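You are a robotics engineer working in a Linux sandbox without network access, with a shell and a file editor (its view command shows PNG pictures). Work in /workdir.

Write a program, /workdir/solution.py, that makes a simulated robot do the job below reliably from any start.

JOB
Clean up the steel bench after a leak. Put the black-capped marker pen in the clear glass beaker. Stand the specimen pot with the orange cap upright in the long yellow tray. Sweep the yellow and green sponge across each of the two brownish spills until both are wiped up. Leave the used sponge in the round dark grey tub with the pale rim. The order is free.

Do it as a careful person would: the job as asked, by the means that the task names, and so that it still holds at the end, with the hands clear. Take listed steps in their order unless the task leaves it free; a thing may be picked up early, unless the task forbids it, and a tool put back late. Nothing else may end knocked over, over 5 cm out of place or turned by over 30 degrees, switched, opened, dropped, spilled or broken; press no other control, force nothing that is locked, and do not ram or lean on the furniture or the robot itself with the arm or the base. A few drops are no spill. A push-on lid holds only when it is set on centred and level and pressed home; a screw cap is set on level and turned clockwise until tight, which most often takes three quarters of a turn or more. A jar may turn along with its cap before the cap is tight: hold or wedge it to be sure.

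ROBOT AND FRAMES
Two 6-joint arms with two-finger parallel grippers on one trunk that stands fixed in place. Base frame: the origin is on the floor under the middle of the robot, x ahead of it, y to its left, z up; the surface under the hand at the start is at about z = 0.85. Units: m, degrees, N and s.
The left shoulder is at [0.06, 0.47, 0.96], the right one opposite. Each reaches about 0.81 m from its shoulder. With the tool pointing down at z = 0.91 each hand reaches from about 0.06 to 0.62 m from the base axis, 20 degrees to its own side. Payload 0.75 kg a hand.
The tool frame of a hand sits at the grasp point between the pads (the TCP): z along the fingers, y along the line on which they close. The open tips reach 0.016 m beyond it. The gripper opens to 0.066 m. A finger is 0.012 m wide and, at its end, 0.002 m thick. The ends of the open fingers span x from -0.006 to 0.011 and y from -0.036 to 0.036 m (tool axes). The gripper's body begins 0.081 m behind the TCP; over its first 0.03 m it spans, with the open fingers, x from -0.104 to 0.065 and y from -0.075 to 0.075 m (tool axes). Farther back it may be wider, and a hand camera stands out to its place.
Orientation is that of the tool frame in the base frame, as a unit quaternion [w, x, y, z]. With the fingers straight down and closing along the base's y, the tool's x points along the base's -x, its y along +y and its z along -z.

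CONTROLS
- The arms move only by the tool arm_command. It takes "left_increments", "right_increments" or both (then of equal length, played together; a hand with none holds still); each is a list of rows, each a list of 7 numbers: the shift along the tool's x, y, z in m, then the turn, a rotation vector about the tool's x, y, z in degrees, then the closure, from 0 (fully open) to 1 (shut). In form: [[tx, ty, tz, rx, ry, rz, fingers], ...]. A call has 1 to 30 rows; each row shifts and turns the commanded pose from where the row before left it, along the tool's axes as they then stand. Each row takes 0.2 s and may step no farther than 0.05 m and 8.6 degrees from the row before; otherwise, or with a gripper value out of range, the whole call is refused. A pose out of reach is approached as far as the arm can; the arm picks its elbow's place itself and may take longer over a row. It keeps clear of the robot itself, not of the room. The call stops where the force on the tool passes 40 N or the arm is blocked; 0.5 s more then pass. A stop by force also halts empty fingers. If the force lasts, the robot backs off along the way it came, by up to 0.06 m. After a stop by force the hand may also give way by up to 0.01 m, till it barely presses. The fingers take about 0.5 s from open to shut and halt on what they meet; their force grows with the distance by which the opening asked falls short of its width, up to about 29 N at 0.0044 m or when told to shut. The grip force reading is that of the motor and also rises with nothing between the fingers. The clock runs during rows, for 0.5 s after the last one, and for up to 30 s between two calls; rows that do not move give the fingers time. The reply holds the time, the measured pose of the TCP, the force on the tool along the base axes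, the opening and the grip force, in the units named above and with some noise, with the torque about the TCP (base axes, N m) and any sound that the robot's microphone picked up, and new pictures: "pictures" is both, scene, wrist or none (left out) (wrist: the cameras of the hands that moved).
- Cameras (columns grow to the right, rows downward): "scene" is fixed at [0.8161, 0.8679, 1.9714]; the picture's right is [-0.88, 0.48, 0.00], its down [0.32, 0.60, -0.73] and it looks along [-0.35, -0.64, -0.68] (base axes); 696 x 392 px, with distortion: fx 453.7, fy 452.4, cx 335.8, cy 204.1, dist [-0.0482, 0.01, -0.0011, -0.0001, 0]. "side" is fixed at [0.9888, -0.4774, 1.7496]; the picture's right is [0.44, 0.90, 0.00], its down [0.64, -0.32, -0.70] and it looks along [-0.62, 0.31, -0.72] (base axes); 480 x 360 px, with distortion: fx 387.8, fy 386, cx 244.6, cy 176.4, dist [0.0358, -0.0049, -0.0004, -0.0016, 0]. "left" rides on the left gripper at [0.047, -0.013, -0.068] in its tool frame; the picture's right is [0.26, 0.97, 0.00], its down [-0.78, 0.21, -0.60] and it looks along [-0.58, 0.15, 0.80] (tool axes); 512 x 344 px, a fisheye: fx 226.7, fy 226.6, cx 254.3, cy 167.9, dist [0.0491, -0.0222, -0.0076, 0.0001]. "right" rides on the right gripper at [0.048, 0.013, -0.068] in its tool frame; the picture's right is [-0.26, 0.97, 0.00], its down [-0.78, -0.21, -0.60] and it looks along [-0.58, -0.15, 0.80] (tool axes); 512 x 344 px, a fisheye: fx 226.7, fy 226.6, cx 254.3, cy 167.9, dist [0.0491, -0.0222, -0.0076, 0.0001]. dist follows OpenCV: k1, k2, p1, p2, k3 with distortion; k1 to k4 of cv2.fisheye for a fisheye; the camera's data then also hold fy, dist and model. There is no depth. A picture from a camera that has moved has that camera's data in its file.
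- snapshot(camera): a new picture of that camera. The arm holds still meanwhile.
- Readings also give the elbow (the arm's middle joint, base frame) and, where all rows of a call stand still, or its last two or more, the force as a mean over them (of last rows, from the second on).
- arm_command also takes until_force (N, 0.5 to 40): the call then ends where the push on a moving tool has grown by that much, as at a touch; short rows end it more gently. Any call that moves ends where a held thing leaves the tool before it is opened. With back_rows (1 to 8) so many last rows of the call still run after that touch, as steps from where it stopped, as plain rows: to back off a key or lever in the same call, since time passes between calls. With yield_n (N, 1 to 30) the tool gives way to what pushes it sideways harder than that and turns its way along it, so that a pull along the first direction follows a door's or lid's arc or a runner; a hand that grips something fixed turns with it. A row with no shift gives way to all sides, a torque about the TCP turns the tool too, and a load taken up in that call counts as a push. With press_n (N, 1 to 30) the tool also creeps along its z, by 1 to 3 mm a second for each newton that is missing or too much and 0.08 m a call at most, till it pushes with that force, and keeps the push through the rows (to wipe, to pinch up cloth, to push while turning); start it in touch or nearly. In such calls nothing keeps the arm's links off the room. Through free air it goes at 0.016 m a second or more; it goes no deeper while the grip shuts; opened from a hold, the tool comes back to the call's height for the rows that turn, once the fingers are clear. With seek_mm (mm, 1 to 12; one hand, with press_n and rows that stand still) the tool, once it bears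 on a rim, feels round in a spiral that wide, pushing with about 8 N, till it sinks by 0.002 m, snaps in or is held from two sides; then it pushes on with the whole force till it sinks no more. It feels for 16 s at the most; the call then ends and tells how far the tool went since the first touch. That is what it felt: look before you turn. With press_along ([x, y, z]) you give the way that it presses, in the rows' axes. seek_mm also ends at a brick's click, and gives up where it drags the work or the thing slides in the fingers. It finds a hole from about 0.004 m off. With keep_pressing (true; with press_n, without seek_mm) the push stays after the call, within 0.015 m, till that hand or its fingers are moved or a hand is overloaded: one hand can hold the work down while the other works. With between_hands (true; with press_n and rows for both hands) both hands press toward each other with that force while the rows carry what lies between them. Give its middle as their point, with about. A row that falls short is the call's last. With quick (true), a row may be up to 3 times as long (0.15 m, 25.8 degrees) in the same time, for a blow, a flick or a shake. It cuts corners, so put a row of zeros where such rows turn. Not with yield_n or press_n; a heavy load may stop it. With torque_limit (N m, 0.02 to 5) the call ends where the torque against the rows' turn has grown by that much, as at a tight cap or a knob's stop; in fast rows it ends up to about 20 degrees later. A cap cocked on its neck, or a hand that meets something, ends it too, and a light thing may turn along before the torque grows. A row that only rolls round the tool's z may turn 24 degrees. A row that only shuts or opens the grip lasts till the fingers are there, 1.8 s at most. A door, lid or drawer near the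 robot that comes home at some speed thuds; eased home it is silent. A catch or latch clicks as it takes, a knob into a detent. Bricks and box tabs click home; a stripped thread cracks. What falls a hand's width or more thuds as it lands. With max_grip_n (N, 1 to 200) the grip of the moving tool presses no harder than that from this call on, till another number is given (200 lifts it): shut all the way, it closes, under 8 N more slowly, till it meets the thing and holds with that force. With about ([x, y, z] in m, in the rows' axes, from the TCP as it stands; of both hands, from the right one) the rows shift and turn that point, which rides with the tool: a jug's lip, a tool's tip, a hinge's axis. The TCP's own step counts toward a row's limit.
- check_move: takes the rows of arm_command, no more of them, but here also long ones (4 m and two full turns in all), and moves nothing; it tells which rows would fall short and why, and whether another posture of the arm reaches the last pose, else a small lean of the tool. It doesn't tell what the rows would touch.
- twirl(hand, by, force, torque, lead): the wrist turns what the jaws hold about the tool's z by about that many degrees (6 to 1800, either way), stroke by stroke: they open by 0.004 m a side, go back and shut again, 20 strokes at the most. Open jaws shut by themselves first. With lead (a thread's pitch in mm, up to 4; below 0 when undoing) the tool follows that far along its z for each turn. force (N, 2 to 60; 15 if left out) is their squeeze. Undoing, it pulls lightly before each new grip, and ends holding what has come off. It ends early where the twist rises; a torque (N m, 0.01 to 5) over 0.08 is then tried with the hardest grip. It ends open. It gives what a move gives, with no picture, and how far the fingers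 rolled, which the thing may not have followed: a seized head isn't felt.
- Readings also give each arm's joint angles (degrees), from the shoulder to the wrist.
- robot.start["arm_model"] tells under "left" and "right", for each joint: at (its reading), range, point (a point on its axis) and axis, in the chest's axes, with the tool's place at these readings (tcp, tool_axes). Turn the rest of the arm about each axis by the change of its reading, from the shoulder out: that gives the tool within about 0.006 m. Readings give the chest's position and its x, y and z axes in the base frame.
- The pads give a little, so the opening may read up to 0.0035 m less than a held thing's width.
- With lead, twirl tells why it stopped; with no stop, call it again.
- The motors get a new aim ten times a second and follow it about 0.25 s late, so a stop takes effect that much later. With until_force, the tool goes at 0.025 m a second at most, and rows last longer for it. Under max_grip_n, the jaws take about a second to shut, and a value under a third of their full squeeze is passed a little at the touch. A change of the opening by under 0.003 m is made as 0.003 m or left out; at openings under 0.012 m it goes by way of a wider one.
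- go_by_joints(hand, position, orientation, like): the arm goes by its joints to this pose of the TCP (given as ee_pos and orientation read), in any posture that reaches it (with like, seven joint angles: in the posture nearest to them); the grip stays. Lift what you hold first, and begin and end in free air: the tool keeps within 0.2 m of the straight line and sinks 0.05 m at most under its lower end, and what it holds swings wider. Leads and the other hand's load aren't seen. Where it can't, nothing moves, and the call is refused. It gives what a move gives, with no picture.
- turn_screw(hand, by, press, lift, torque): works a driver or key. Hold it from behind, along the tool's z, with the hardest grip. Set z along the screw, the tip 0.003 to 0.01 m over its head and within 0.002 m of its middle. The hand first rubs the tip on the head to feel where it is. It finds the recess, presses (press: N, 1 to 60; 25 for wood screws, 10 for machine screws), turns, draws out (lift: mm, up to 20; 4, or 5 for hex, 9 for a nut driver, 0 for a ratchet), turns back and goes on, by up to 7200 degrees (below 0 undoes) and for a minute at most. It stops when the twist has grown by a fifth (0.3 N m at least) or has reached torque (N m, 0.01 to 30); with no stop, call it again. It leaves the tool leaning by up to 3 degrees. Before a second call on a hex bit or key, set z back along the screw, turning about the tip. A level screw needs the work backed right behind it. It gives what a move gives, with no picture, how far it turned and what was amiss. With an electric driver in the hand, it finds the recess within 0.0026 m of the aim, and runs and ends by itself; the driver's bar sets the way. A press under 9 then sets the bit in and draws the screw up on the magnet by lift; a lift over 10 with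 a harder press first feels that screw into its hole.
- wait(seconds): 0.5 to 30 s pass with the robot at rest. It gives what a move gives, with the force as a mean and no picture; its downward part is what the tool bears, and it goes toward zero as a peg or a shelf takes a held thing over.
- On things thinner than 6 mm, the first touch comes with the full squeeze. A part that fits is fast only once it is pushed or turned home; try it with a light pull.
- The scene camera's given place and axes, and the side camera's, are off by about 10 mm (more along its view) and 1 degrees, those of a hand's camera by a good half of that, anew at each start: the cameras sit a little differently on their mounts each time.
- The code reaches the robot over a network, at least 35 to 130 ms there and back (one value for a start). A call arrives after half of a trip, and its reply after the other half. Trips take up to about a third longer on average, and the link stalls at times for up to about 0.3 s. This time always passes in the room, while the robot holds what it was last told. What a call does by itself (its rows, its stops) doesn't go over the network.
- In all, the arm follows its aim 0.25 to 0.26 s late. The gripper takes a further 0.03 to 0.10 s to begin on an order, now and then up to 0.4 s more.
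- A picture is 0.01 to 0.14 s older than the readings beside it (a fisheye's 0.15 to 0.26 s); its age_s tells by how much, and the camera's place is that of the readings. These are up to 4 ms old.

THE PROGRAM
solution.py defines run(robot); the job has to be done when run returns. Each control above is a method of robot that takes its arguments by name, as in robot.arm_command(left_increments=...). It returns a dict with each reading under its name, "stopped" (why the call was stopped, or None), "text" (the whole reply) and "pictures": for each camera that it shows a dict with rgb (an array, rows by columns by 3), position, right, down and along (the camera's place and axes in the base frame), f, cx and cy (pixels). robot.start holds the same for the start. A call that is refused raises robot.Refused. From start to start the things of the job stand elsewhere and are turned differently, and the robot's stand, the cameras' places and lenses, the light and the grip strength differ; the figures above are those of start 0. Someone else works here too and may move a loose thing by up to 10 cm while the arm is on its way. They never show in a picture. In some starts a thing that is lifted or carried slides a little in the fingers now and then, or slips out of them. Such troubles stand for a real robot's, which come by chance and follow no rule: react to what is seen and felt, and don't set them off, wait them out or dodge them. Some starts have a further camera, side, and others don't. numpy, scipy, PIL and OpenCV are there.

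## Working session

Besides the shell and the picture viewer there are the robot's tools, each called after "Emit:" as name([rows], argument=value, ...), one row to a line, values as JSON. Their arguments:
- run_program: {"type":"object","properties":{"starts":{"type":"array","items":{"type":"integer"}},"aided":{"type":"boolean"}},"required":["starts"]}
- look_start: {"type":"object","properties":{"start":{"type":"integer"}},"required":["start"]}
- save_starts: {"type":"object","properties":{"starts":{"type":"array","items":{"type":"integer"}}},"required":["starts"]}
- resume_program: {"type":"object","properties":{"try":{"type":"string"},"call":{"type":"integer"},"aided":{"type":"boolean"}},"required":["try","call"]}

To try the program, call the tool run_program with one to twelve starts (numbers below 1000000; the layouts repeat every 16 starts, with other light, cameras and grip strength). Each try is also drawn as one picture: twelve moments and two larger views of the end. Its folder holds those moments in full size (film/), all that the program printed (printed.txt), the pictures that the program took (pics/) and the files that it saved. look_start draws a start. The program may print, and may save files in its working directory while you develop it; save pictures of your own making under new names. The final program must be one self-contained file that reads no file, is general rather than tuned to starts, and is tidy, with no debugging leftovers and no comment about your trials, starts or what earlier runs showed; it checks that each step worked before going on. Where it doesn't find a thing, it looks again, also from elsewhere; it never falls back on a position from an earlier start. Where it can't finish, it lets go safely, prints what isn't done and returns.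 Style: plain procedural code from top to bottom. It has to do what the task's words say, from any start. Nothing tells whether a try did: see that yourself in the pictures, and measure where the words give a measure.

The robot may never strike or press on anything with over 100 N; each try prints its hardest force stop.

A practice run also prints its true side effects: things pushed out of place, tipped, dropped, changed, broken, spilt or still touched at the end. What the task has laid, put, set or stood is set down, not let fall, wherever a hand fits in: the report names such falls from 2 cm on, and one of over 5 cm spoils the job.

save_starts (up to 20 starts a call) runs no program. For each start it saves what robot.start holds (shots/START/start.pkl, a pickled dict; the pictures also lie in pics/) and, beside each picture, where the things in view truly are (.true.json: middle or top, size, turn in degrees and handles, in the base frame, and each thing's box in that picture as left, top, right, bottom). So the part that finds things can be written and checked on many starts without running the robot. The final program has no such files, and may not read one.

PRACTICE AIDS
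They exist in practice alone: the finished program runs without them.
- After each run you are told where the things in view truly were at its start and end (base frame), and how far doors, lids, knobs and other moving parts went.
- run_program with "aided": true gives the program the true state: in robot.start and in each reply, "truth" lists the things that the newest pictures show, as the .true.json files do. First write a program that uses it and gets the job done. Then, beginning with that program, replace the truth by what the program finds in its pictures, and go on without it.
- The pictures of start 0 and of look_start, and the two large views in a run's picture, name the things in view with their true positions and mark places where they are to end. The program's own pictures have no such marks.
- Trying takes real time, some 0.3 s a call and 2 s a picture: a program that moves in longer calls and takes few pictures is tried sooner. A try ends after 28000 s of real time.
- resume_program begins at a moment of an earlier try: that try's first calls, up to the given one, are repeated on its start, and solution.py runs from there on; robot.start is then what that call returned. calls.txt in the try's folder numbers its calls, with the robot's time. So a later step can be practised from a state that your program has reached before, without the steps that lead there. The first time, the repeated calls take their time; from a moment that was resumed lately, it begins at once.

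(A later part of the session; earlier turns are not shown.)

Emit:
run_program(starts=[62,63,64,65,66,67])

```text
start 62: the program ran to its end; ended at 444 s after 348 calls; force stops 0; side effects: none; picture: runs/036_start62/film.png
truly, at the start (base frame, m): marker pen middle [0.413, 0.129, 0.859], turned -68.0 degrees; lab beaker middle [0.431, 0.424, 0.897], turned 66.0 degrees; specimen pot middle [0.255, -0.08, 0.884], turned 90.0 degrees; drip tray top [0.282, 0.395, 0.854], turned 76.0 degrees; sponge middle [0.266, 0.125, 0.866]; waste tub middle [0.331, -0.529, 0.92], turned 133.0 degrees; wire loop middle [0.531, -0.422, 0.96], turned 90.0 degrees; wire loop middle [0.531, -0.378, 0.96], turned 90.0 degrees; pot cap middle [0.255, -0.08, 0.915], turned 90.0 degrees; tube cap middle [0.517, 0.202, 0.948], turned -99.0 degrees; incubator switch middle [0.6, -0.65, 1.111], turned to 0.0 degrees (shut 0.0, open 90.0); tube cap middle [0.517, 0.238, 0.948], turned -110.0 degrees; tube cap middle [0.553, 0.166, 0.948], turned -66.0 degrees; loop stand middle [0.525, -0.4, 0.872], turned -90.0 degrees; sample tube middle [0.517, 0.202, 0.903], turned -99.0 degrees; tube cap middle [0.553, 0.238, 0.948], turned -77.0 degrees
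truly, at the end (base frame, m): marker pen middle [0.433, 0.41, 0.92], turned 80.0 degrees; lab beaker middle [0.432, 0.424, 0.897], turned 66.0 degrees; specimen pot middle [0.285, 0.387, 0.888], turned -47.0 degrees; drip tray top [0.282, 0.395, 0.854], turned 76.0 degrees; sponge middle [0.338, -0.527, 0.87]; waste tub middle [0.333, -0.526, 0.92], turned 134.0 degrees; pot cap middle [0.285, 0.387, 0.919], turned -47.0 degrees; yellow drip tray middle [0.282, 0.394, 0.871], turned 76.0 degrees; wire loop middle [0.531, -0.422, 0.96], turned 90.0 degrees; wire loop middle [0.531, -0.378, 0.96], turned 90.0 degrees; incubator switch middle [0.6, -0.65, 1.111], turned to 0.0 degrees (shut 0.0, open 90.0); loop stand middle [0.525, -0.4, 0.872], turned -90.0 degrees; white tube rack middle [0.535, 0.41, 0.875], turned -90.0 degrees; tube cap middle [0.517, 0.238, 0.948], turned -110.0 degrees; tube cap middle [0.553, 0.274, 0.948], turned -88.0 degrees; pot cap middle [0.52, 0.68, 0.915], turned -85.0 degrees
truly, parts that move: incubator switch turns from 0 (shut) to 90 (open) degrees: 0 at the start, 0 to 0 on the way, 0 at the end; turntable disc turns from 0 (shut) to 360 (open) degrees: 0 at the start, 0 to 0 on the way, 0 at the end; top bench unit drawer slides from 0 (shut) to 475 (open) mm: 0 at the start, 0 to 0 on the way, 0 at the end; incubator door turns from 0 (shut) to 110 (open) degrees: 0 at the start, 0 to 0 on the way, 0 at the end; block heater switch turns from 0 (shut) to 90 (open) degrees: 0 at the start, 0 to 0 on the way, 0 at the end; steriliser switch turns from 0 (shut) to 90 (open) degrees: 0 at the start, 0 to 0 on the way, 0 at the end
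Trouble: the sponge has been moved

start 63: the program ran to its end; ended at 532 s after 427 calls; force stops 0; side effects: none; picture: runs/036_start63/film.png
truly, at the start (base frame, m): marker pen middle [0.425, 0.1, 0.859], turned -91.0 degrees; lab beaker middle [0.385, 0.254, 0.897], turned 36.0 degrees; specimen pot middle [0.255, -0.08, 0.884], turned 90.0 degrees; drip tray top [0.328, 0.411, 0.854], turned 18.0 degrees; sponge middle [0.325, 0.156, 0.866]; waste tub middle [0.333, -0.477, 0.92], turned -27.0 degrees; wire loop middle [0.531, -0.422, 0.96], turned 90.0 degrees; wire loop middle [0.531, -0.378, 0.96], turned 90.0 degrees; pot cap middle [0.255, -0.08, 0.915], turned 90.0 degrees; tube cap middle [0.517, 0.202, 0.948], turned -99.0 degrees; incubator switch middle [0.6, -0.65, 1.111], turned to 0.0 degrees (shut 0.0, open 90.0); tube cap middle [0.517, 0.238, 0.948], turned -110.0 degrees; loop stand middle [0.525, -0.4, 0.872], turned -90.0 degrees; tube cap middle [0.553, 0.166, 0.948], turned -66.0 degrees; sample tube middle [0.517, 0.202, 0.903], turned -99.0 degrees; tube cap middle [0.553, 0.238, 0.948], turned -77.0 degrees
truly, at the end (base frame, m): marker pen middle [0.377, 0.241, 0.921], turned 71.0 degrees; lab beaker middle [0.385, 0.253, 0.897], turned 36.0 degrees; specimen pot middle [0.334, 0.411, 0.888], turned -104.0 degrees; drip tray top [0.328, 0.411, 0.854], turned 18.0 degrees; sponge middle [0.331, -0.467, 0.87]; waste tub middle [0.336, -0.473, 0.92], turned -26.0 degrees; pot cap middle [0.334, 0.411, 0.919], turned -104.0 degrees; yellow drip tray middle [0.327, 0.411, 0.871], turned 18.0 degrees; wire loop middle [0.531, -0.422, 0.96], turned 90.0 degrees; wire loop middle [0.531, -0.378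, 0.96], turned 90.0 degrees; incubator switch middle [0.6, -0.65, 1.111], turned to 0.0 degrees (shut 0.0, open 90.0); loop stand middle [0.525, -0.4, 0.872], turned -90.0 degrees; white tube rack middle [0.535, 0.41, 0.875], turned -90.0 degrees; tube cap middle [0.553, 0.274, 0.948], turned -88.0 degrees; tube cap middle [0.517, 0.238, 0.948], turned -110.0 degrees; pot cap middle [0.52, 0.68, 0.915], turned -85.0 degrees
truly, parts that move: incubator switch turns from 0 (shut) to 90 (open) degrees: 0 at the start, 0 to 0 on the way, 0 at the end; turntable disc turns from 0 (shut) to 360 (open) degrees: 0 at the start, 0 to 0 on the way, 0 at the end; steriliser switch turns from 0 (shut) to 90 (open) degrees: 0 at the start, 0 to 0 on the way, 0 at the end; incubator door turns from 0 (shut) to 110 (open) degrees: 0 at the start, 0 to 0 on the way, 0 at the end

start 64: the program ran to its end; ended at 421 s after 320 calls; force stops 0; side effects: none; picture: runs/036_start64/film.png
truly, at the start (base frame, m): marker pen middle [0.412, 0.147, 0.859], turned 177.0 degrees; lab beaker middle [0.447, 0.298, 0.897], turned 23.0 degrees; specimen pot middle [0.305, -0.13, 0.884], turned 90.0 degrees; drip tray top [0.296, 0.364, 0.854], turned -81.0 degrees; sponge middle [0.322, 0.069, 0.866]; waste tub middle [0.393, -0.514, 0.92], turned -9.0 degrees; yellow drip tray middle [0.296, 0.365, 0.871], turned -81.0 degrees; wire loop middle [0.581, -0.472, 0.96], turned 90.0 degrees; wire loop middle [0.581, -0.428, 0.96], turned 90.0 degrees; pot cap middle [0.57, 0.63, 0.915], turned -85.0 degrees; loop stand middle [0.575, -0.45, 0.872], turned -90.0 degrees; specimen pot middle [0.57, 0.63, 0.884], turned -85.0 degrees; pot cap middle [0.305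, -0.13, 0.915], turned 90.0 degrees; white tube rack middle [0.585, 0.36, 0.875], turned -90.0 degrees; incubator switch middle [0.65, -0.7, 1.111], turned to 0.0 degrees (shut 0.0, open 90.0); tube cap middle [0.567, 0.188, 0.948], turned -110.0 degrees
truly, at the end (base frame, m): marker pen middle [0.457, 0.285, 0.921], turned 99.0 degrees; lab beaker middle [0.448, 0.298, 0.897], turned 23.0 degrees; specimen pot middle [0.3, 0.356, 0.888], turned 43.0 degrees; drip tray top [0.296, 0.364, 0.854], turned -81.0 degrees; sponge middle [0.39, -0.511, 0.87]; waste tub middle [0.393, -0.514, 0.92], turned -9.0 degrees; pot cap middle [0.3, 0.356, 0.919], turned 43.0 degrees; yellow drip tray middle [0.296, 0.365, 0.871], turned -81.0 degrees; wire loop middle [0.581, -0.472, 0.96], turned 90.0 degrees; wire loop middle [0.581, -0.428, 0.96], turned 90.0 degrees; pot cap middle [0.57, 0.63, 0.915], turned -85.0 degrees; loop stand middle [0.575, -0.45, 0.872], turned -90.0 degrees; white tube rack middle [0.585, 0.36, 0.875], turned -90.0 degrees; specimen pot middle [0.57, 0.63, 0.884], turned -85.0 degrees; incubator switch middle [0.65, -0.7, 1.111], turned to 0.0 degrees (shut 0.0, open 90.0); tube cap middle [0.603, 0.224, 0.948], turned -88.0 degrees
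truly, parts that move: incubator switch turns from 0 (shut) to 90 (open) degrees: 0 at the start, 0 to 0 on the way, 0 at the end; turntable disc turns from 0 (shut) to 360 (open) degrees: 0 at the start, 0 to 0 on the way, 0 at the end; block heater switch turns from 0 (shut) to 90 (open) degrees: 0 at the start, 0 to 0 on the way, 0 at the end; steriliser switch turns from 0 (shut) to 90 (open) degrees: 0 at the start, 0 to 0 on the way, 0 at the end; incubator door turns from 0 (shut) to 110 (open) degrees: 0 at the start, 0 to 0 on the way, 0 at the end

start 65: the program ran to its end; ended at 490 s after 380 calls; force stops 0; side effects: none; picture: runs/036_start65/film.png
truly, at the start (base frame, m): marker pen middle [0.489, 0.152, 0.859], turned -51.0 degrees; lab beaker middle [0.542, 0.328, 0.897], turned 5.0 degrees; specimen pot middle [0.355, -0.08, 0.884], turned 90.0 degrees; drip tray top [0.424, 0.465, 0.854], turned 25.0 degrees; sponge middle [0.38, 0.169, 0.866]; waste tub middle [0.44, -0.464, 0.92], turned 62.0 degrees; pot cap middle [0.355, -0.08, 0.915], turned 90.0 degrees; wire loop middle [0.631, -0.422, 0.96], turned 90.0 degrees; wire loop middle [0.631, -0.378, 0.96], turned 90.0 degrees; tube cap middle [0.617, 0.202, 0.948], turned -99.0 degrees; tube cap middle [0.617, 0.238, 0.948], turned -110.0 degrees; loop stand middle [0.625, -0.4, 0.872], turned -90.0 degrees; incubator switch middle [0.7, -0.65, 1.111], turned to 0.0 degrees (shut 0.0, open 90.0)
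truly, at the end (base frame, m): marker pen middle [0.554, 0.314, 0.921], turned 110.0 degrees; lab beaker middle [0.543, 0.327, 0.897], turned 5.0 degrees; specimen pot middle [0.441, 0.478, 0.888], turned -149.0 degrees; drip tray top [0.424, 0.465, 0.854], turned 25.0 degrees; sponge middle [0.433, -0.469, 0.87]; waste tub middle [0.44, -0.464, 0.92], turned 62.0 degrees; pot cap middle [0.441, 0.478, 0.919], turned -149.0 degrees; yellow drip tray middle [0.423, 0.464, 0.871], turned 25.0 degrees; wire loop middle [0.631, -0.422, 0.96], turned 90.0 degrees; wire loop middle [0.631, -0.378, 0.96], turned 90.0 degrees; loop stand middle [0.625, -0.4, 0.872], turned -90.0 degrees; white tube rack middle [0.635, 0.41, 0.875], turned -90.0 degrees; incubator switch middle [0.7, -0.65, 1.111], turned to 0.0 degrees (shut 0.0, open 90.0); tube cap middle [0.617, 0.238, 0.948], turned -110.0 degrees; pot cap middle [0.62, 0.68, 0.915], turned -85.0 degrees; tube cap middle [0.653, 0.274, 0.948], turned -88.0 degrees
truly, parts that move: incubator switch turns from 0 (shut) to 90 (open) degrees: 0 at the start, 0 to 0 on the way, 0 at the end; turntable disc turns from 0 (shut) to 360 (open) degrees: 0 at the start, 0 to 0 on the way, 0 at the end; top bench unit drawer slides from 0 (shut) to 475 (open) mm: 0 at the start, 0 to 0 on the way, 0 at the end; steriliser switch turns from 0 (shut) to 90 (open) degrees: 0 at the start, 0 to 0 on the way, 0 at the end; incubator door turns from 0 (shut) to 110 (open) degrees: 0 at the start, 0 to 0 on the way, 0 at the end

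start 66: the program ran to its end; ended at 431 s after 342 calls; force stops 0; side effects: none; picture: runs/036_start66/film.png
truly, at the start (base frame, m): marker pen middle [0.488, 0.088, 0.859], turned -178.0 degrees; lab beaker middle [0.523, 0.225, 0.897], turned -7.0 degrees; specimen pot middle [0.355, -0.08, 0.884], turned 90.0 degrees; drip tray top [0.395, 0.427, 0.854], turned -107.0 degrees; sponge middle [0.386, 0.209, 0.866]; waste tub middle [0.418, -0.486, 0.92], turned -41.0 degrees; pot cap middle [0.355, -0.08, 0.915], turned 90.0 degrees; tube cap middle [0.617, 0.202, 0.948], turned -99.0 degrees; tube cap middle [0.617, 0.238, 0.948], turned -110.0 degrees; yellow drip tray middle [0.395, 0.428, 0.871], turned -107.0 degrees; tube cap middle [0.653, 0.166, 0.948], turned -66.0 degrees; sample tube middle [0.617, 0.202, 0.903], turned -99.0 degrees; tube cap middle [0.653, 0.238, 0.948], turned -77.0 degrees; sample tube middle [0.617, 0.238, 0.903], turned -110.0 degrees; tube cap middle [0.653, 0.274, 0.948], turned -88.0 degrees; sample tube middle [0.653, 0.166, 0.903], turned -66.0 degrees
truly, at the end (base frame, m): marker pen middle [0.538, 0.215, 0.921], turned -64.0 degrees; lab beaker middle [0.525, 0.223, 0.897], turned -7.0 degrees; specimen pot middle [0.395, 0.424, 0.888], turned -84.0 degrees; drip tray top [0.395, 0.427, 0.854], turned -107.0 degrees; sponge middle [0.408, -0.494, 0.87]; waste tub middle [0.418, -0.486, 0.92], turned -41.0 degrees; pot cap middle [0.395, 0.424, 0.919], turned -84.0 degrees; yellow drip tray middle [0.396, 0.429, 0.871], turned -107.0 degrees; wire loop middle [0.631, -0.422, 0.96], turned 90.0 degrees; wire loop middle [0.631, -0.378, 0.96], turned 90.0 degrees; loop stand middle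 [0.625, -0.4, 0.872], turned -90.0 degrees; white tube rack middle [0.635, 0.41, 0.875], turned -90.0 degrees; incubator switch middle [0.7, -0.65, 1.111], turned to 0.0 degrees (shut 0.0, open 90.0); tube cap middle [0.617, 0.238, 0.948], turned -110.0 degrees; pot cap middle [0.62, 0.68, 0.915], turned -85.0 degrees; tube cap middle [0.653, 0.274, 0.948], turned -88.0 degrees
truly, parts that move: turntable disc turns from 0 (shut) to 360 (open) degrees: 0 at the start, 0 to 0 on the way, 0 at the end; incubator switch turns from 0 (shut) to 90 (open) degrees: 0 at the start, 0 to 0 on the way, 0 at the end; top bench unit drawer slides from 0 (shut) to 475 (open) mm: 0 at the start, 0 to 0 on the way, 0 at the end; steriliser switch turns from 0 (shut) to 90 (open) degrees: 0 at the start, 0 to 0 on the way, 0 at the end; block heater switch turns from 0 (shut) to 90 (open) degrees: 0 at the start, 0 to 0 on the way, 0 at the end; incubator door turns from 0 (shut) to 110 (open) degrees: 0 at the start, 0 to 0 on the way, 0 at the end

start 67: the program ran to its end; ended at 463 s after 374 calls; force stops 0; side effects: none; picture: runs/036_start67/film.png
truly, at the start (base frame, m): marker pen middle [0.431, 0.082, 0.859], turned 92.0 degrees; lab beaker middle [0.374, 0.286, 0.897], turned -47.0 degrees; specimen pot middle [0.255, -0.08, 0.884], turned 90.0 degrees; drip tray top [0.329, 0.488, 0.854], turned 95.0 degrees; sponge middle [0.327, 0.156, 0.866]; waste tub middle [0.325, -0.476, 0.92], turned 172.0 degrees; wire loop middle [0.531, -0.422, 0.96], turned 90.0 degrees; wire loop middle [0.531, -0.378, 0.96], turned 90.0 degrees; pot cap middle [0.255, -0.08, 0.915], turned 90.0 degrees; incubator switch middle [0.6, -0.65, 1.111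], turned to 0.0 degrees (shut 0.0, open 90.0); tube cap middle [0.517, 0.202, 0.948], turned -99.0 degrees; tube cap middle [0.517, 0.238, 0.948], turned -110.0 degrees; loop stand middle [0.525, -0.4, 0.872], turned -90.0 degrees; tube cap middle [0.553, 0.166, 0.948], turned -66.0 degrees; sample tube middle [0.517, 0.202, 0.903], turned -99.0 degrees; tube cap middle [0.553, 0.238, 0.948], turned -77.0 degrees
truly, at the end (base frame, m): marker pen middle [0.374, 0.275, 0.918], turned 70.0 degrees; lab beaker middle [0.374, 0.286, 0.897], turned -47.0 degrees; specimen pot middle [0.33, 0.501, 0.888], turned -31.0 degrees; drip tray top [0.329, 0.488, 0.854], turned 95.0 degrees; sponge middle [0.323, -0.483, 0.87]; waste tub middle [0.325, -0.476, 0.92], turned 172.0 degrees; pot cap middle [0.33, 0.501, 0.919], turned -31.0 degrees; yellow drip tray middle [0.329, 0.487, 0.871], turned 95.0 degrees; wire loop middle [0.531, -0.422, 0.96], turned 90.0 degrees; wire loop middle [0.531, -0.378, 0.96], turned 90.0 degrees; incubator switch middle [0.6, -0.65, 1.111], turned to 0.0 degrees (shut 0.0, open 90.0); loop stand middle [0.525, -0.4, 0.872], turned -90.0 degrees; white tube rack middle [0.535, 0.41, 0.875], turned -90.0 degrees; tube cap middle [0.517, 0.238, 0.948], turned -110.0 degrees; tube cap middle [0.553, 0.274, 0.948], turned -88.0 degrees; pot cap middle [0.52, 0.68, 0.915], turned -85.0 degrees
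truly, parts that move: incubator switch turns from 0 (shut) to 90 (open) degrees: 0 at the start, 0 to 0 on the way, 0 at the end; turntable disc turns from 0 (shut) to 360 (open) degrees: 0 at the start, 0 to 0 on the way, 0 at the end; steriliser switch turns from 0 (shut) to 90 (open) degrees: 0 at the start, 0 to 0 on the way, 0 at the end; incubator door turns from 0 (shut) to 110 (open) degrees: 0 at the start, 0 to 0 on the way, 0 at the end
```

```bash
cd /workdir && cat fin.py && python3 fin.py 036; for d in runs/036_*; do echo $d; cat $d/printed.txt; done; ls runs/036_start62 runs/036_start62/film
```

```text
"""fin.py RUN... : first and last moment of each try, cropped to the bench"""
import sys,glob,cv2,numpy as np
rows=[]
for r in sys.argv[1:]:
    for d in sorted(glob.glob('runs/%s*'%r)):
        fs=sorted(glob.glob(d+'/film/*.png'))
        ims=[cv2.imread(f) for f in (fs[0],fs[-1])]
        h,w=ims[0].shape[:2]
        ims=[cv2.resize(i[int(h*0.26):int(h*0.98),int(w*0.28):int(w*0.62)],None,fx=1.0*700/w*1.05,fy=1.0*700/w*1.05,interpolation=cv2.INTER_CUBIC) for i in ims]
        im=np.hstack(ims); cv2.putText(im,d[5:],(3,14),0,0.5,(0,0,255),2); rows.append(im)
while len(rows)%min(4,len(rows)): rows.append(rows[0]*0)
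n=min(4,len(rows))
cv2.imwrite('v/a.png',np.vstack([np.hstack(rows[i:i+n]) for i in range(0,len(rows),n)]))
runs/036_start62
Trouble: the sponge has been moved
runs/036_start63
runs/036_start64
runs/036_start65
runs/036_start66
runs/036_start67
runs/036_start62:
calls.txt
film
film.png
pics
printed.txt
solution.py

runs/036_start62/film:
00_0s.png
01_25s.png
02_59s.png
03_78s.png
04_101s.png
05_131s.png
06_164s.png
07_204s.png
08_258s.png
09_304s.png
10_378s.png
11_444s.png
```

View /workdir/v/a.png

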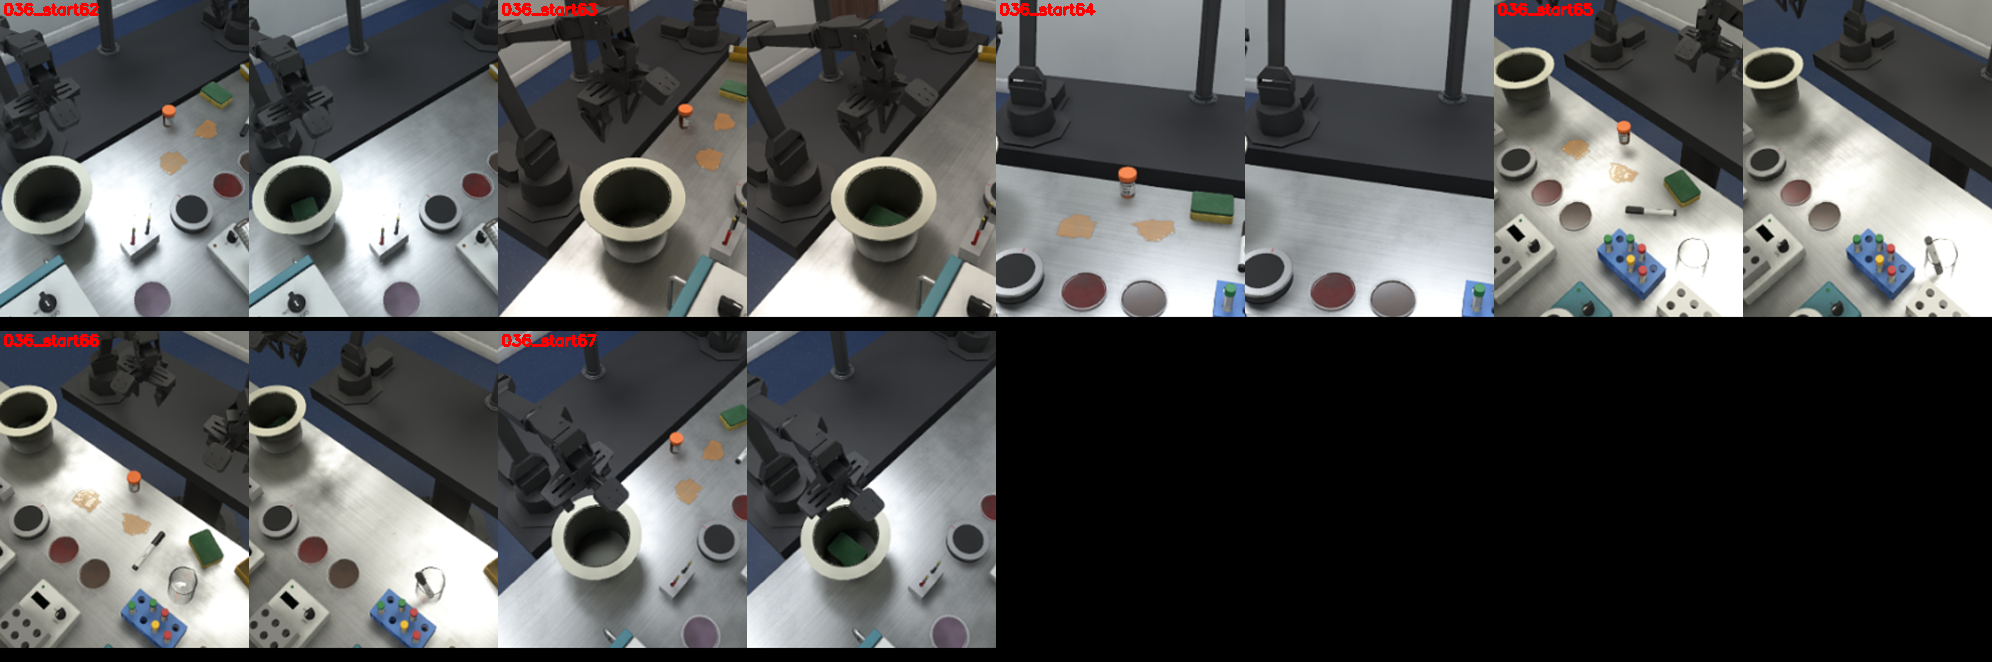

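Emit:
run_program(starts=[68,69,70,71,72,73])

```text
start 68: the program ran to its end; ended at 540 s after 446 calls; force stops 0; side effects: none; picture: runs/037_start68/film.png
truly, at the start (base frame, m): marker pen middle [0.574, 0.113, 0.859], turned -39.0 degrees; lab beaker middle [0.555, 0.263, 0.897], turned 62.0 degrees; specimen pot middle [0.405, -0.13, 0.884], turned 90.0 degrees; drip tray top [0.455, 0.293, 0.854], turned 87.0 degrees; sponge middle [0.425, 0.084, 0.866]; waste tub middle [0.488, -0.411, 0.92], turned 79.0 degrees; pot cap middle [0.405, -0.13, 0.915], turned 90.0 degrees; yellow drip tray middle [0.455, 0.292, 0.871], turned 87.0 degrees
truly, at the end (base frame, m): marker pen middle [0.557, 0.248, 0.921], turned 107.0 degrees; lab beaker middle [0.555, 0.262, 0.897], turned 62.0 degrees; specimen pot middle [0.457, 0.29, 0.888], turned 98.0 degrees; drip tray top [0.455, 0.293, 0.854], turned 87.0 degrees; sponge middle [0.483, -0.407, 0.87]; waste tub middle [0.488, -0.409, 0.92], turned 80.0 degrees; pot cap middle [0.457, 0.29, 0.919], turned 98.0 degrees; yellow drip tray middle [0.455, 0.292, 0.871], turned 87.0 degrees; wire loop middle [0.682, -0.472, 0.96], turned 90.0 degrees; wire loop middle [0.682, -0.428, 0.96], turned 90.0 degrees; pot cap middle [0.67, 0.63, 0.915], turned -85.0 degrees; loop stand middle [0.675, -0.45, 0.872], turned -90.0 degrees
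truly, parts that move: turntable disc turns from 0 (shut) to 360 (open) degrees: 0 at the start, 0 to 0 on the way, 0 at the end; top bench unit drawer slides from 0 (shut) to 475 (open) mm: 0 at the start, 0 to 0 on the way, 0 at the end; second bench unit drawer slides from 0 (shut) to 475 (open) mm: 0 at the start, 0 to 0 on the way, 0 at the end; sample track button slides from 0 (shut) to 3 (open) mm: -0 at the start, -0 to -0 on the way, -0 at the end; steriliser switch turns from 0 (shut) to 90 (open) degrees: 0 at the start, 0 to 0 on the way, 0 at the end; block heater switch turns from 0 (shut) to 90 (open) degrees: 0 at the start, 0 to 0 on the way, 0 at the end; incubator switch turns from 0 (shut) to 90 (open) degrees: 0 at the start, 0 to 0 on the way, 0 at the end

start 69: the program ran to its end; ended at 549 s after 462 calls; force stops 0; side effects: none; picture: runs/037_start69/film.png
truly, at the start (base frame, m): marker pen middle [0.442, 0.175, 0.859], turned 114.0 degrees; lab beaker middle [0.42, 0.335, 0.897], turned -84.0 degrees; specimen pot middle [0.255, -0.08, 0.884], turned 90.0 degrees; drip tray top [0.297, 0.407, 0.854], turned 95.0 degrees; sponge middle [0.304, 0.155, 0.866]; waste tub middle [0.335, -0.471, 0.92], turned -58.0 degrees; wire loop middle [0.531, -0.422, 0.96], turned 90.0 degrees; tube cap middle [0.517, 0.202, 0.948], turned -99.0 degrees; tube cap middle [0.517, 0.238, 0.948], turned -110.0 degrees; wire loop middle [0.531, -0.378, 0.96], turned 90.0 degrees; tube cap middle [0.553, 0.166, 0.948], turned -66.0 degrees; tube cap middle [0.553, 0.238, 0.948], turned -77.0 degrees; tube cap middle [0.553, 0.274, 0.948], turned -88.0 degrees; incubator switch middle [0.6, -0.65, 1.111], turned to 0.0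 degrees (shut 0.0, open 90.0); sample tube middle [0.517, 0.202, 0.903], turned -99.0 degrees; sample tube middle [0.517, 0.238, 0.903], turned -110.0 degrees
truly, at the end (base frame, m): marker pen middle [0.408, 0.323, 0.921], turned -125.0 degrees; lab beaker middle [0.42, 0.335, 0.897], turned -84.0 degrees; specimen pot middle [0.299, 0.412, 0.888], turned 73.0 degrees; drip tray top [0.297, 0.407, 0.854], turned 95.0 degrees; sponge middle [0.332, -0.474, 0.87]; waste tub middle [0.335, -0.471, 0.92], turned -58.0 degrees; pot cap middle [0.299, 0.412, 0.919], turned 73.0 degrees; yellow drip tray middle [0.297, 0.406, 0.871], turned 95.0 degrees; wire loop middle [0.531, -0.422, 0.96], turned 90.0 degrees; wire loop middle [0.531, -0.378, 0.96], turned 90.0 degrees; incubator switch middle [0.6, -0.65, 1.111], turned to 0.0 degrees (shut 0.0, open 90.0); white tube rack middle [0.535, 0.41, 0.875], turned -90.0 degrees; loop stand middle [0.525, -0.4, 0.872], turned -90.0 degrees; tube cap middle [0.517, 0.238, 0.948], turned -110.0 degrees; tube cap middle [0.553, 0.274, 0.948], turned -88.0 degrees; pot cap middle [0.52, 0.68, 0.915], turned -85.0 degrees
truly, parts that move: incubator switch turns from 0 (shut) to 90 (open) degrees: 0 at the start, 0 to 0 on the way, 0 at the end; turntable disc turns from 0 (shut) to 360 (open) degrees: 0 at the start, 0 to 0 on the way, 0 at the end; outfeed button slides from 0 (shut) to 3 (open) mm: -0 at the start, -0 to -0 on the way, -0 at the end; sample track button slides from 0 (shut) to 3 (open) mm: -0 at the start, -0 to -0 on the way, -0 at the end; streaking lane button slides from 0 (shut) to 3 (open) mm: -0 at the start, -0 to -0 on the way, -0 at the end; steriliser switch turns from 0 (shut) to 90 (open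) degrees: 0 at the start, 0 to 0 on the way, 0 at the end; incubator door turns from 0 (shut) to 110 (open) degrees: 0 at the start, 0 to 0 on the way, 0 at the end

start 70: the program ran to its end; ended at 511 s after 397 calls; force stops 0; side effects: none; picture: runs/037_start70/film.png
truly, at the start (base frame, m): marker pen middle [0.419, 0.162, 0.859], turned -92.0 degrees; lab beaker middle [0.373, 0.305, 0.897], turned 41.0 degrees; specimen pot middle [0.255, -0.08, 0.884], turned 90.0 degrees; drip tray top [0.299, 0.473, 0.854], turned 144.0 degrees; sponge middle [0.292, 0.135, 0.866]; waste tub middle [0.324, -0.398, 0.92], turned -98.0 degrees; wire loop middle [0.531, -0.422, 0.96], turned 90.0 degrees; wire loop middle [0.531, -0.378, 0.96], turned 90.0 degrees; pot cap middle [0.255, -0.08, 0.915], turned 90.0 degrees; tube cap middle [0.517, 0.202, 0.948], turned -99.0 degrees; incubator switch middle [0.6, -0.65, 1.111], turned to 0.0 degrees (shut 0.0, open 90.0); tube cap middle [0.517, 0.238, 0.948], turned -110.0 degrees; loop stand middle [0.525, -0.4, 0.872], turned -90.0 degrees; tube cap middle [0.553, 0.166, 0.948], turned -66.0 degrees; sample tube middle [0.517, 0.202, 0.903], turned -99.0 degrees; tube cap middle [0.553, 0.238, 0.948], turned -77.0 degrees
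truly, at the end (base frame, m): marker pen middle [0.36, 0.298, 0.921], turned 26.0 degrees; lab beaker middle [0.373, 0.305, 0.897], turned 41.0 degrees; specimen pot middle [0.305, 0.465, 0.888], turned -60.0 degrees; drip tray top [0.299, 0.473, 0.854], turned 144.0 degrees; sponge middle [0.322, -0.396, 0.87]; waste tub middle [0.324, -0.398, 0.92], turned -98.0 degrees; pot cap middle [0.305, 0.465, 0.919], turned -60.0 degrees; yellow drip tray middle [0.3, 0.472, 0.871], turned 144.0 degrees; wire loop middle [0.531, -0.422, 0.96], turned 90.0 degrees; wire loop middle [0.531, -0.378, 0.96], turned 90.0 degrees; incubator switch middle [0.6, -0.65, 1.111], turned to 0.0 degrees (shut 0.0, open 90.0); white tube rack middle [0.535, 0.41, 0.875], turned -90.0 degrees; loop stand middle [0.525, -0.4, 0.872], turned -90.0 degrees; tube cap middle [0.553, 0.274, 0.948], turned -88.0 degrees; tube cap middle [0.517, 0.238, 0.948], turned -110.0 degrees; pot cap middle [0.52, 0.68, 0.915], turned -85.0 degrees
truly, parts that move: incubator switch turns from 0 (shut) to 90 (open) degrees: 0 at the start, 0 to 0 on the way, 0 at the end; turntable disc turns from 0 (shut) to 360 (open) degrees: 0 at the start, 0 to 0 on the way, 0 at the end; steriliser switch turns from 0 (shut) to 90 (open) degrees: 0 at the start, 0 to 0 on the way, 0 at the end; block heater switch turns from 0 (shut) to 90 (open) degrees: 0 at the start, 0 to 0 on the way, 0 at the end
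Trouble: no room for the fingers at the sponge

start 71: the program ran to its end; ended at 477 s after 403 calls; force stops 0; side effects: none; picture: runs/037_start71/film.png
truly, at the start (base frame, m): marker pen middle [0.511, 0.071, 0.859], turned -70.0 degrees; lab beaker middle [0.518, 0.272, 0.897], turned -121.0 degrees; specimen pot middle [0.355, -0.18, 0.884], turned 90.0 degrees; drip tray top [0.362, 0.316, 0.854], turned 68.0 degrees; sponge middle [0.396, 0.077, 0.866]; waste tub middle [0.43, -0.472, 0.92], turned 83.0 degrees; pot cap middle [0.355, -0.18, 0.915], turned 90.0 degrees; yellow drip tray middle [0.361, 0.315, 0.871], turned 68.0 degrees; pot cap middle [0.62, 0.58, 0.915], turned -85.0 degrees; specimen pot middle [0.62, 0.58, 0.884], turned -85.0 degrees
truly, at the end (base frame, m): marker pen middle [0.512, 0.255, 0.921], turned 76.0 degrees; lab beaker middle [0.518, 0.271, 0.897], turned -121.0 degrees; specimen pot middle [0.364, 0.307, 0.888], turned 154.0 degrees; drip tray top [0.362, 0.316, 0.854], turned 68.0 degrees; sponge middle [0.417, -0.468, 0.87]; waste tub middle [0.43, -0.472, 0.92], turned 84.0 degrees; pot cap middle [0.364, 0.307, 0.919], turned 154.0 degrees; yellow drip tray middle [0.362, 0.315, 0.871], turned 68.0 degrees; wire loop middle [0.631, -0.478, 0.96], turned 90.0 degrees; wire loop middle [0.631, -0.522, 0.96], turned 90.0 degrees; pot cap middle [0.62, 0.58, 0.915], turned -85.0 degrees; specimen pot middle [0.62, 0.58, 0.884], turned -85.0 degrees; loop stand middle [0.625, -0.5, 0.872], turned -90.0 degrees; blue cloth middle [0.443, 0.762, 0.851], its own corners [[0.572, 0.643, 0.851], [0.564, 0.882, 0.852], [0.322, 0.876, 0.851], [0.33, 0.637, 0.851]], 100% lying open; turntable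 disc middle [0.64, -0.34, 0.877], turned to 0.0 degrees (shut 0.0, open 360.0); white tube rack middle [0.635, 0.31, 0.875], turned -90.0 degrees
truly, parts that move: turntable disc turns from 0 (shut) to 360 (open) degrees: 0 at the start, 0 to 0 on the way, 0 at the end; outfeed button slides from 0 (shut) to 3 (open) mm: -0 at the start, -0 to -0 on the way, -0 at the end; top bench unit drawer slides from 0 (shut) to 475 (open) mm: 0 at the start, 0 to 0 on the way, 0 at the end; steriliser switch turns from 0 (shut) to 90 (open) degrees: 0 at the start, 0 to 0 on the way, 0 at the end; incubator switch turns from 0 (shut) to 90 (open) degrees: 0 at the start, 0 to 0 on the way, 0 at the end

start 72: the program ran to its end; ended at 449 s after 360 calls; force stops 0; side effects: none; picture: runs/037_start72/film.png
truly, at the start (base frame, m): marker pen middle [0.459, 0.075, 0.859], turned -7.0 degrees; lab beaker middle [0.433, 0.225, 0.897], turned 132.0 degrees; specimen pot middle [0.305, -0.13, 0.884], turned 90.0 degrees; drip tray top [0.388, 0.418, 0.854], turned -112.0 degrees; sponge middle [0.303, 0.194, 0.866]; waste tub middle [0.385, -0.485, 0.92], turned -107.0 degrees; pot cap middle [0.305, -0.13, 0.915], turned 90.0 degrees; tube cap middle [0.567, 0.152, 0.948], turned -99.0 degrees; tube cap middle [0.567, 0.188, 0.948], turned -110.0 degrees; tube cap middle [0.603, 0.116, 0.948], turned -66.0 degrees; sample tube middle [0.567, 0.152, 0.903], turned -99.0 degrees; tube cap middle [0.603, 0.188, 0.948], turned -77.0 degrees; sample tube middle [0.567, 0.188, 0.903], turned -110.0 degrees; tube cap middle [0.603, 0.224, 0.948], turned -88.0 degrees; sample tube middle [0.603, 0.116, 0.903], turned -66.0 degrees; sample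 tube middle [0.603, 0.188, 0.903], turned -77.0 degrees
truly, at the end (base frame, m): marker pen middle [0.43, 0.21, 0.92], turned 91.0 degrees; lab beaker middle [0.435, 0.224, 0.897], turned 132.0 degrees; specimen pot middle [0.392, 0.418, 0.888], turned -82.0 degrees; drip tray top [0.388, 0.418, 0.854], turned -112.0 degrees; sponge middle [0.38, -0.485, 0.87]; waste tub middle [0.385, -0.485, 0.92], turned -107.0 degrees; pot cap middle [0.392, 0.418, 0.919], turned -82.0 degrees; yellow drip tray middle [0.389, 0.419, 0.871], turned -112.0 degrees; wire loop middle [0.581, -0.472, 0.96], turned 90.0 degrees; wire loop middle [0.581, -0.428, 0.96], turned 90.0 degrees; loop stand middle [0.575, -0.45, 0.872], turned -90.0 degrees; white tube rack middle [0.585, 0.36, 0.875], turned -90.0 degrees; incubator switch middle [0.65, -0.7, 1.111], turned to 0.0 degrees (shut 0.0, open 90.0); tube cap middle [0.603, 0.224, 0.948], turned -88.0 degrees; turntable disc middle [0.59, -0.29, 0.877], turned to 0.0 degrees (shut 0.0, open 360.0); tube cap middle [0.567, 0.188, 0.948], turned -110.0 degrees
truly, parts that move: turntable disc turns from 0 (shut) to 360 (open) degrees: 0 at the start, 0 to 0 on the way, 0 at the end; incubator switch turns from 0 (shut) to 90 (open) degrees: 0 at the start, 0 to 0 on the way, 0 at the end; steriliser switch turns from 0 (shut) to 90 (open) degrees: 0 at the start, 0 to 0 on the way, 0 at the end; block heater switch turns from 0 (shut) to 90 (open) degrees: 0 at the start, 0 to 0 on the way, 0 at the end; incubator door turns from 0 (shut) to 110 (open) degrees: 0 at the start, 0 to 0 on the way, 0 at the end

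start 73: the program ran to its end; ended at 497 s after 415 calls; force stops 0; side effects: none; picture: runs/037_start73/film.png
truly, at the start (base frame, m): marker pen middle [0.402, 0.242, 0.859], turned 96.0 degrees; lab beaker middle [0.414, 0.422, 0.897], turned 140.0 degrees; specimen pot middle [0.255, -0.03, 0.884], turned 90.0 degrees; drip tray top [0.256, 0.481, 0.854], turned -99.0 degrees; sponge middle [0.307, 0.22, 0.866]; waste tub middle [0.328, -0.425, 0.92], turned 117.0 degrees; wire loop middle [0.531, -0.372, 0.96], turned 90.0 degrees; tube cap middle [0.517, 0.252, 0.948], turned -99.0 degrees; incubator switch middle [0.6, -0.6, 1.111], turned to 0.0 degrees (shut 0.0, open 90.0); tube cap middle [0.517, 0.288, 0.948], turned -110.0 degrees; wire loop middle [0.531, -0.328, 0.96], turned 90.0 degrees; pot cap middle [0.255, -0.03, 0.915], turned 90.0 degrees; tube cap middle [0.553, 0.216, 0.948], turned -66.0 degrees; tube cap middle [0.553, 0.288, 0.948], turned -77.0 degrees; sample tube middle [0.517, 0.252, 0.903], turned -99.0 degrees; sample tube middle [0.517, 0.288, 0.903], turned -110.0 degrees
truly, at the end (base frame, m): marker pen middle [0.41, 0.406, 0.921], turned -85.0 degrees; lab beaker middle [0.415, 0.421, 0.897], turned 140.0 degrees; specimen pot middle [0.25, 0.455, 0.888], turned 56.0 degrees; drip tray top [0.256, 0.481, 0.854], turned -99.0 degrees; sponge middle [0.321, -0.432, 0.87]; waste tub middle [0.328, -0.425, 0.92], turned 117.0 degrees; pot cap middle [0.25, 0.455, 0.919], turned 56.0 degrees; yellow drip tray middle [0.256, 0.482, 0.871], turned -99.0 degrees; wire loop middle [0.531, -0.372, 0.96], turned 90.0 degrees; incubator switch middle [0.6, -0.6, 1.111], turned to 0.0 degrees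 (shut 0.0, open 90.0); wire loop middle [0.531, -0.328, 0.96], turned 90.0 degrees; tube cap middle [0.517, 0.288, 0.948], turned -110.0 degrees; tube cap middle [0.553, 0.324, 0.948], turned -88.0 degrees; white tube rack middle [0.535, 0.46, 0.875], turned -90.0 degrees; tube cap middle [0.517, 0.252, 0.948], turned -99.0 degrees; tube cap middle [0.553, 0.288, 0.948], turned -77.0 degrees
truly, parts that move: incubator switch turns from 0 (shut) to 90 (open) degrees: 0 at the start, 0 to 0 on the way, 0 at the end; turntable disc turns from 0 (shut) to 360 (open) degrees: 0 at the start, 0 to 0 on the way, 0 at the end; incubator door turns from 0 (shut) to 110 (open) degrees: 0 at the start, 0 to 0 on the way, 0 at the end; steriliser switch turns from 0 (shut) to 90 (open) degrees: 0 at the start, 0 to 0 on the way, 0 at the end; top bench unit drawer slides from 0 (shut) to 475 (open) mm: 0 at the start, 0 to 0 on the way, 0 at the end
```

```bash
cd /workdir && python3 fin.py 037; for d in runs/037_*; do echo $d; cat $d/printed.txt; done
```

```text
runs/037_start68
runs/037_start69
runs/037_start70
Trouble: no room for the fingers at the sponge
runs/037_start71
runs/037_start72
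runs/037_start73
```

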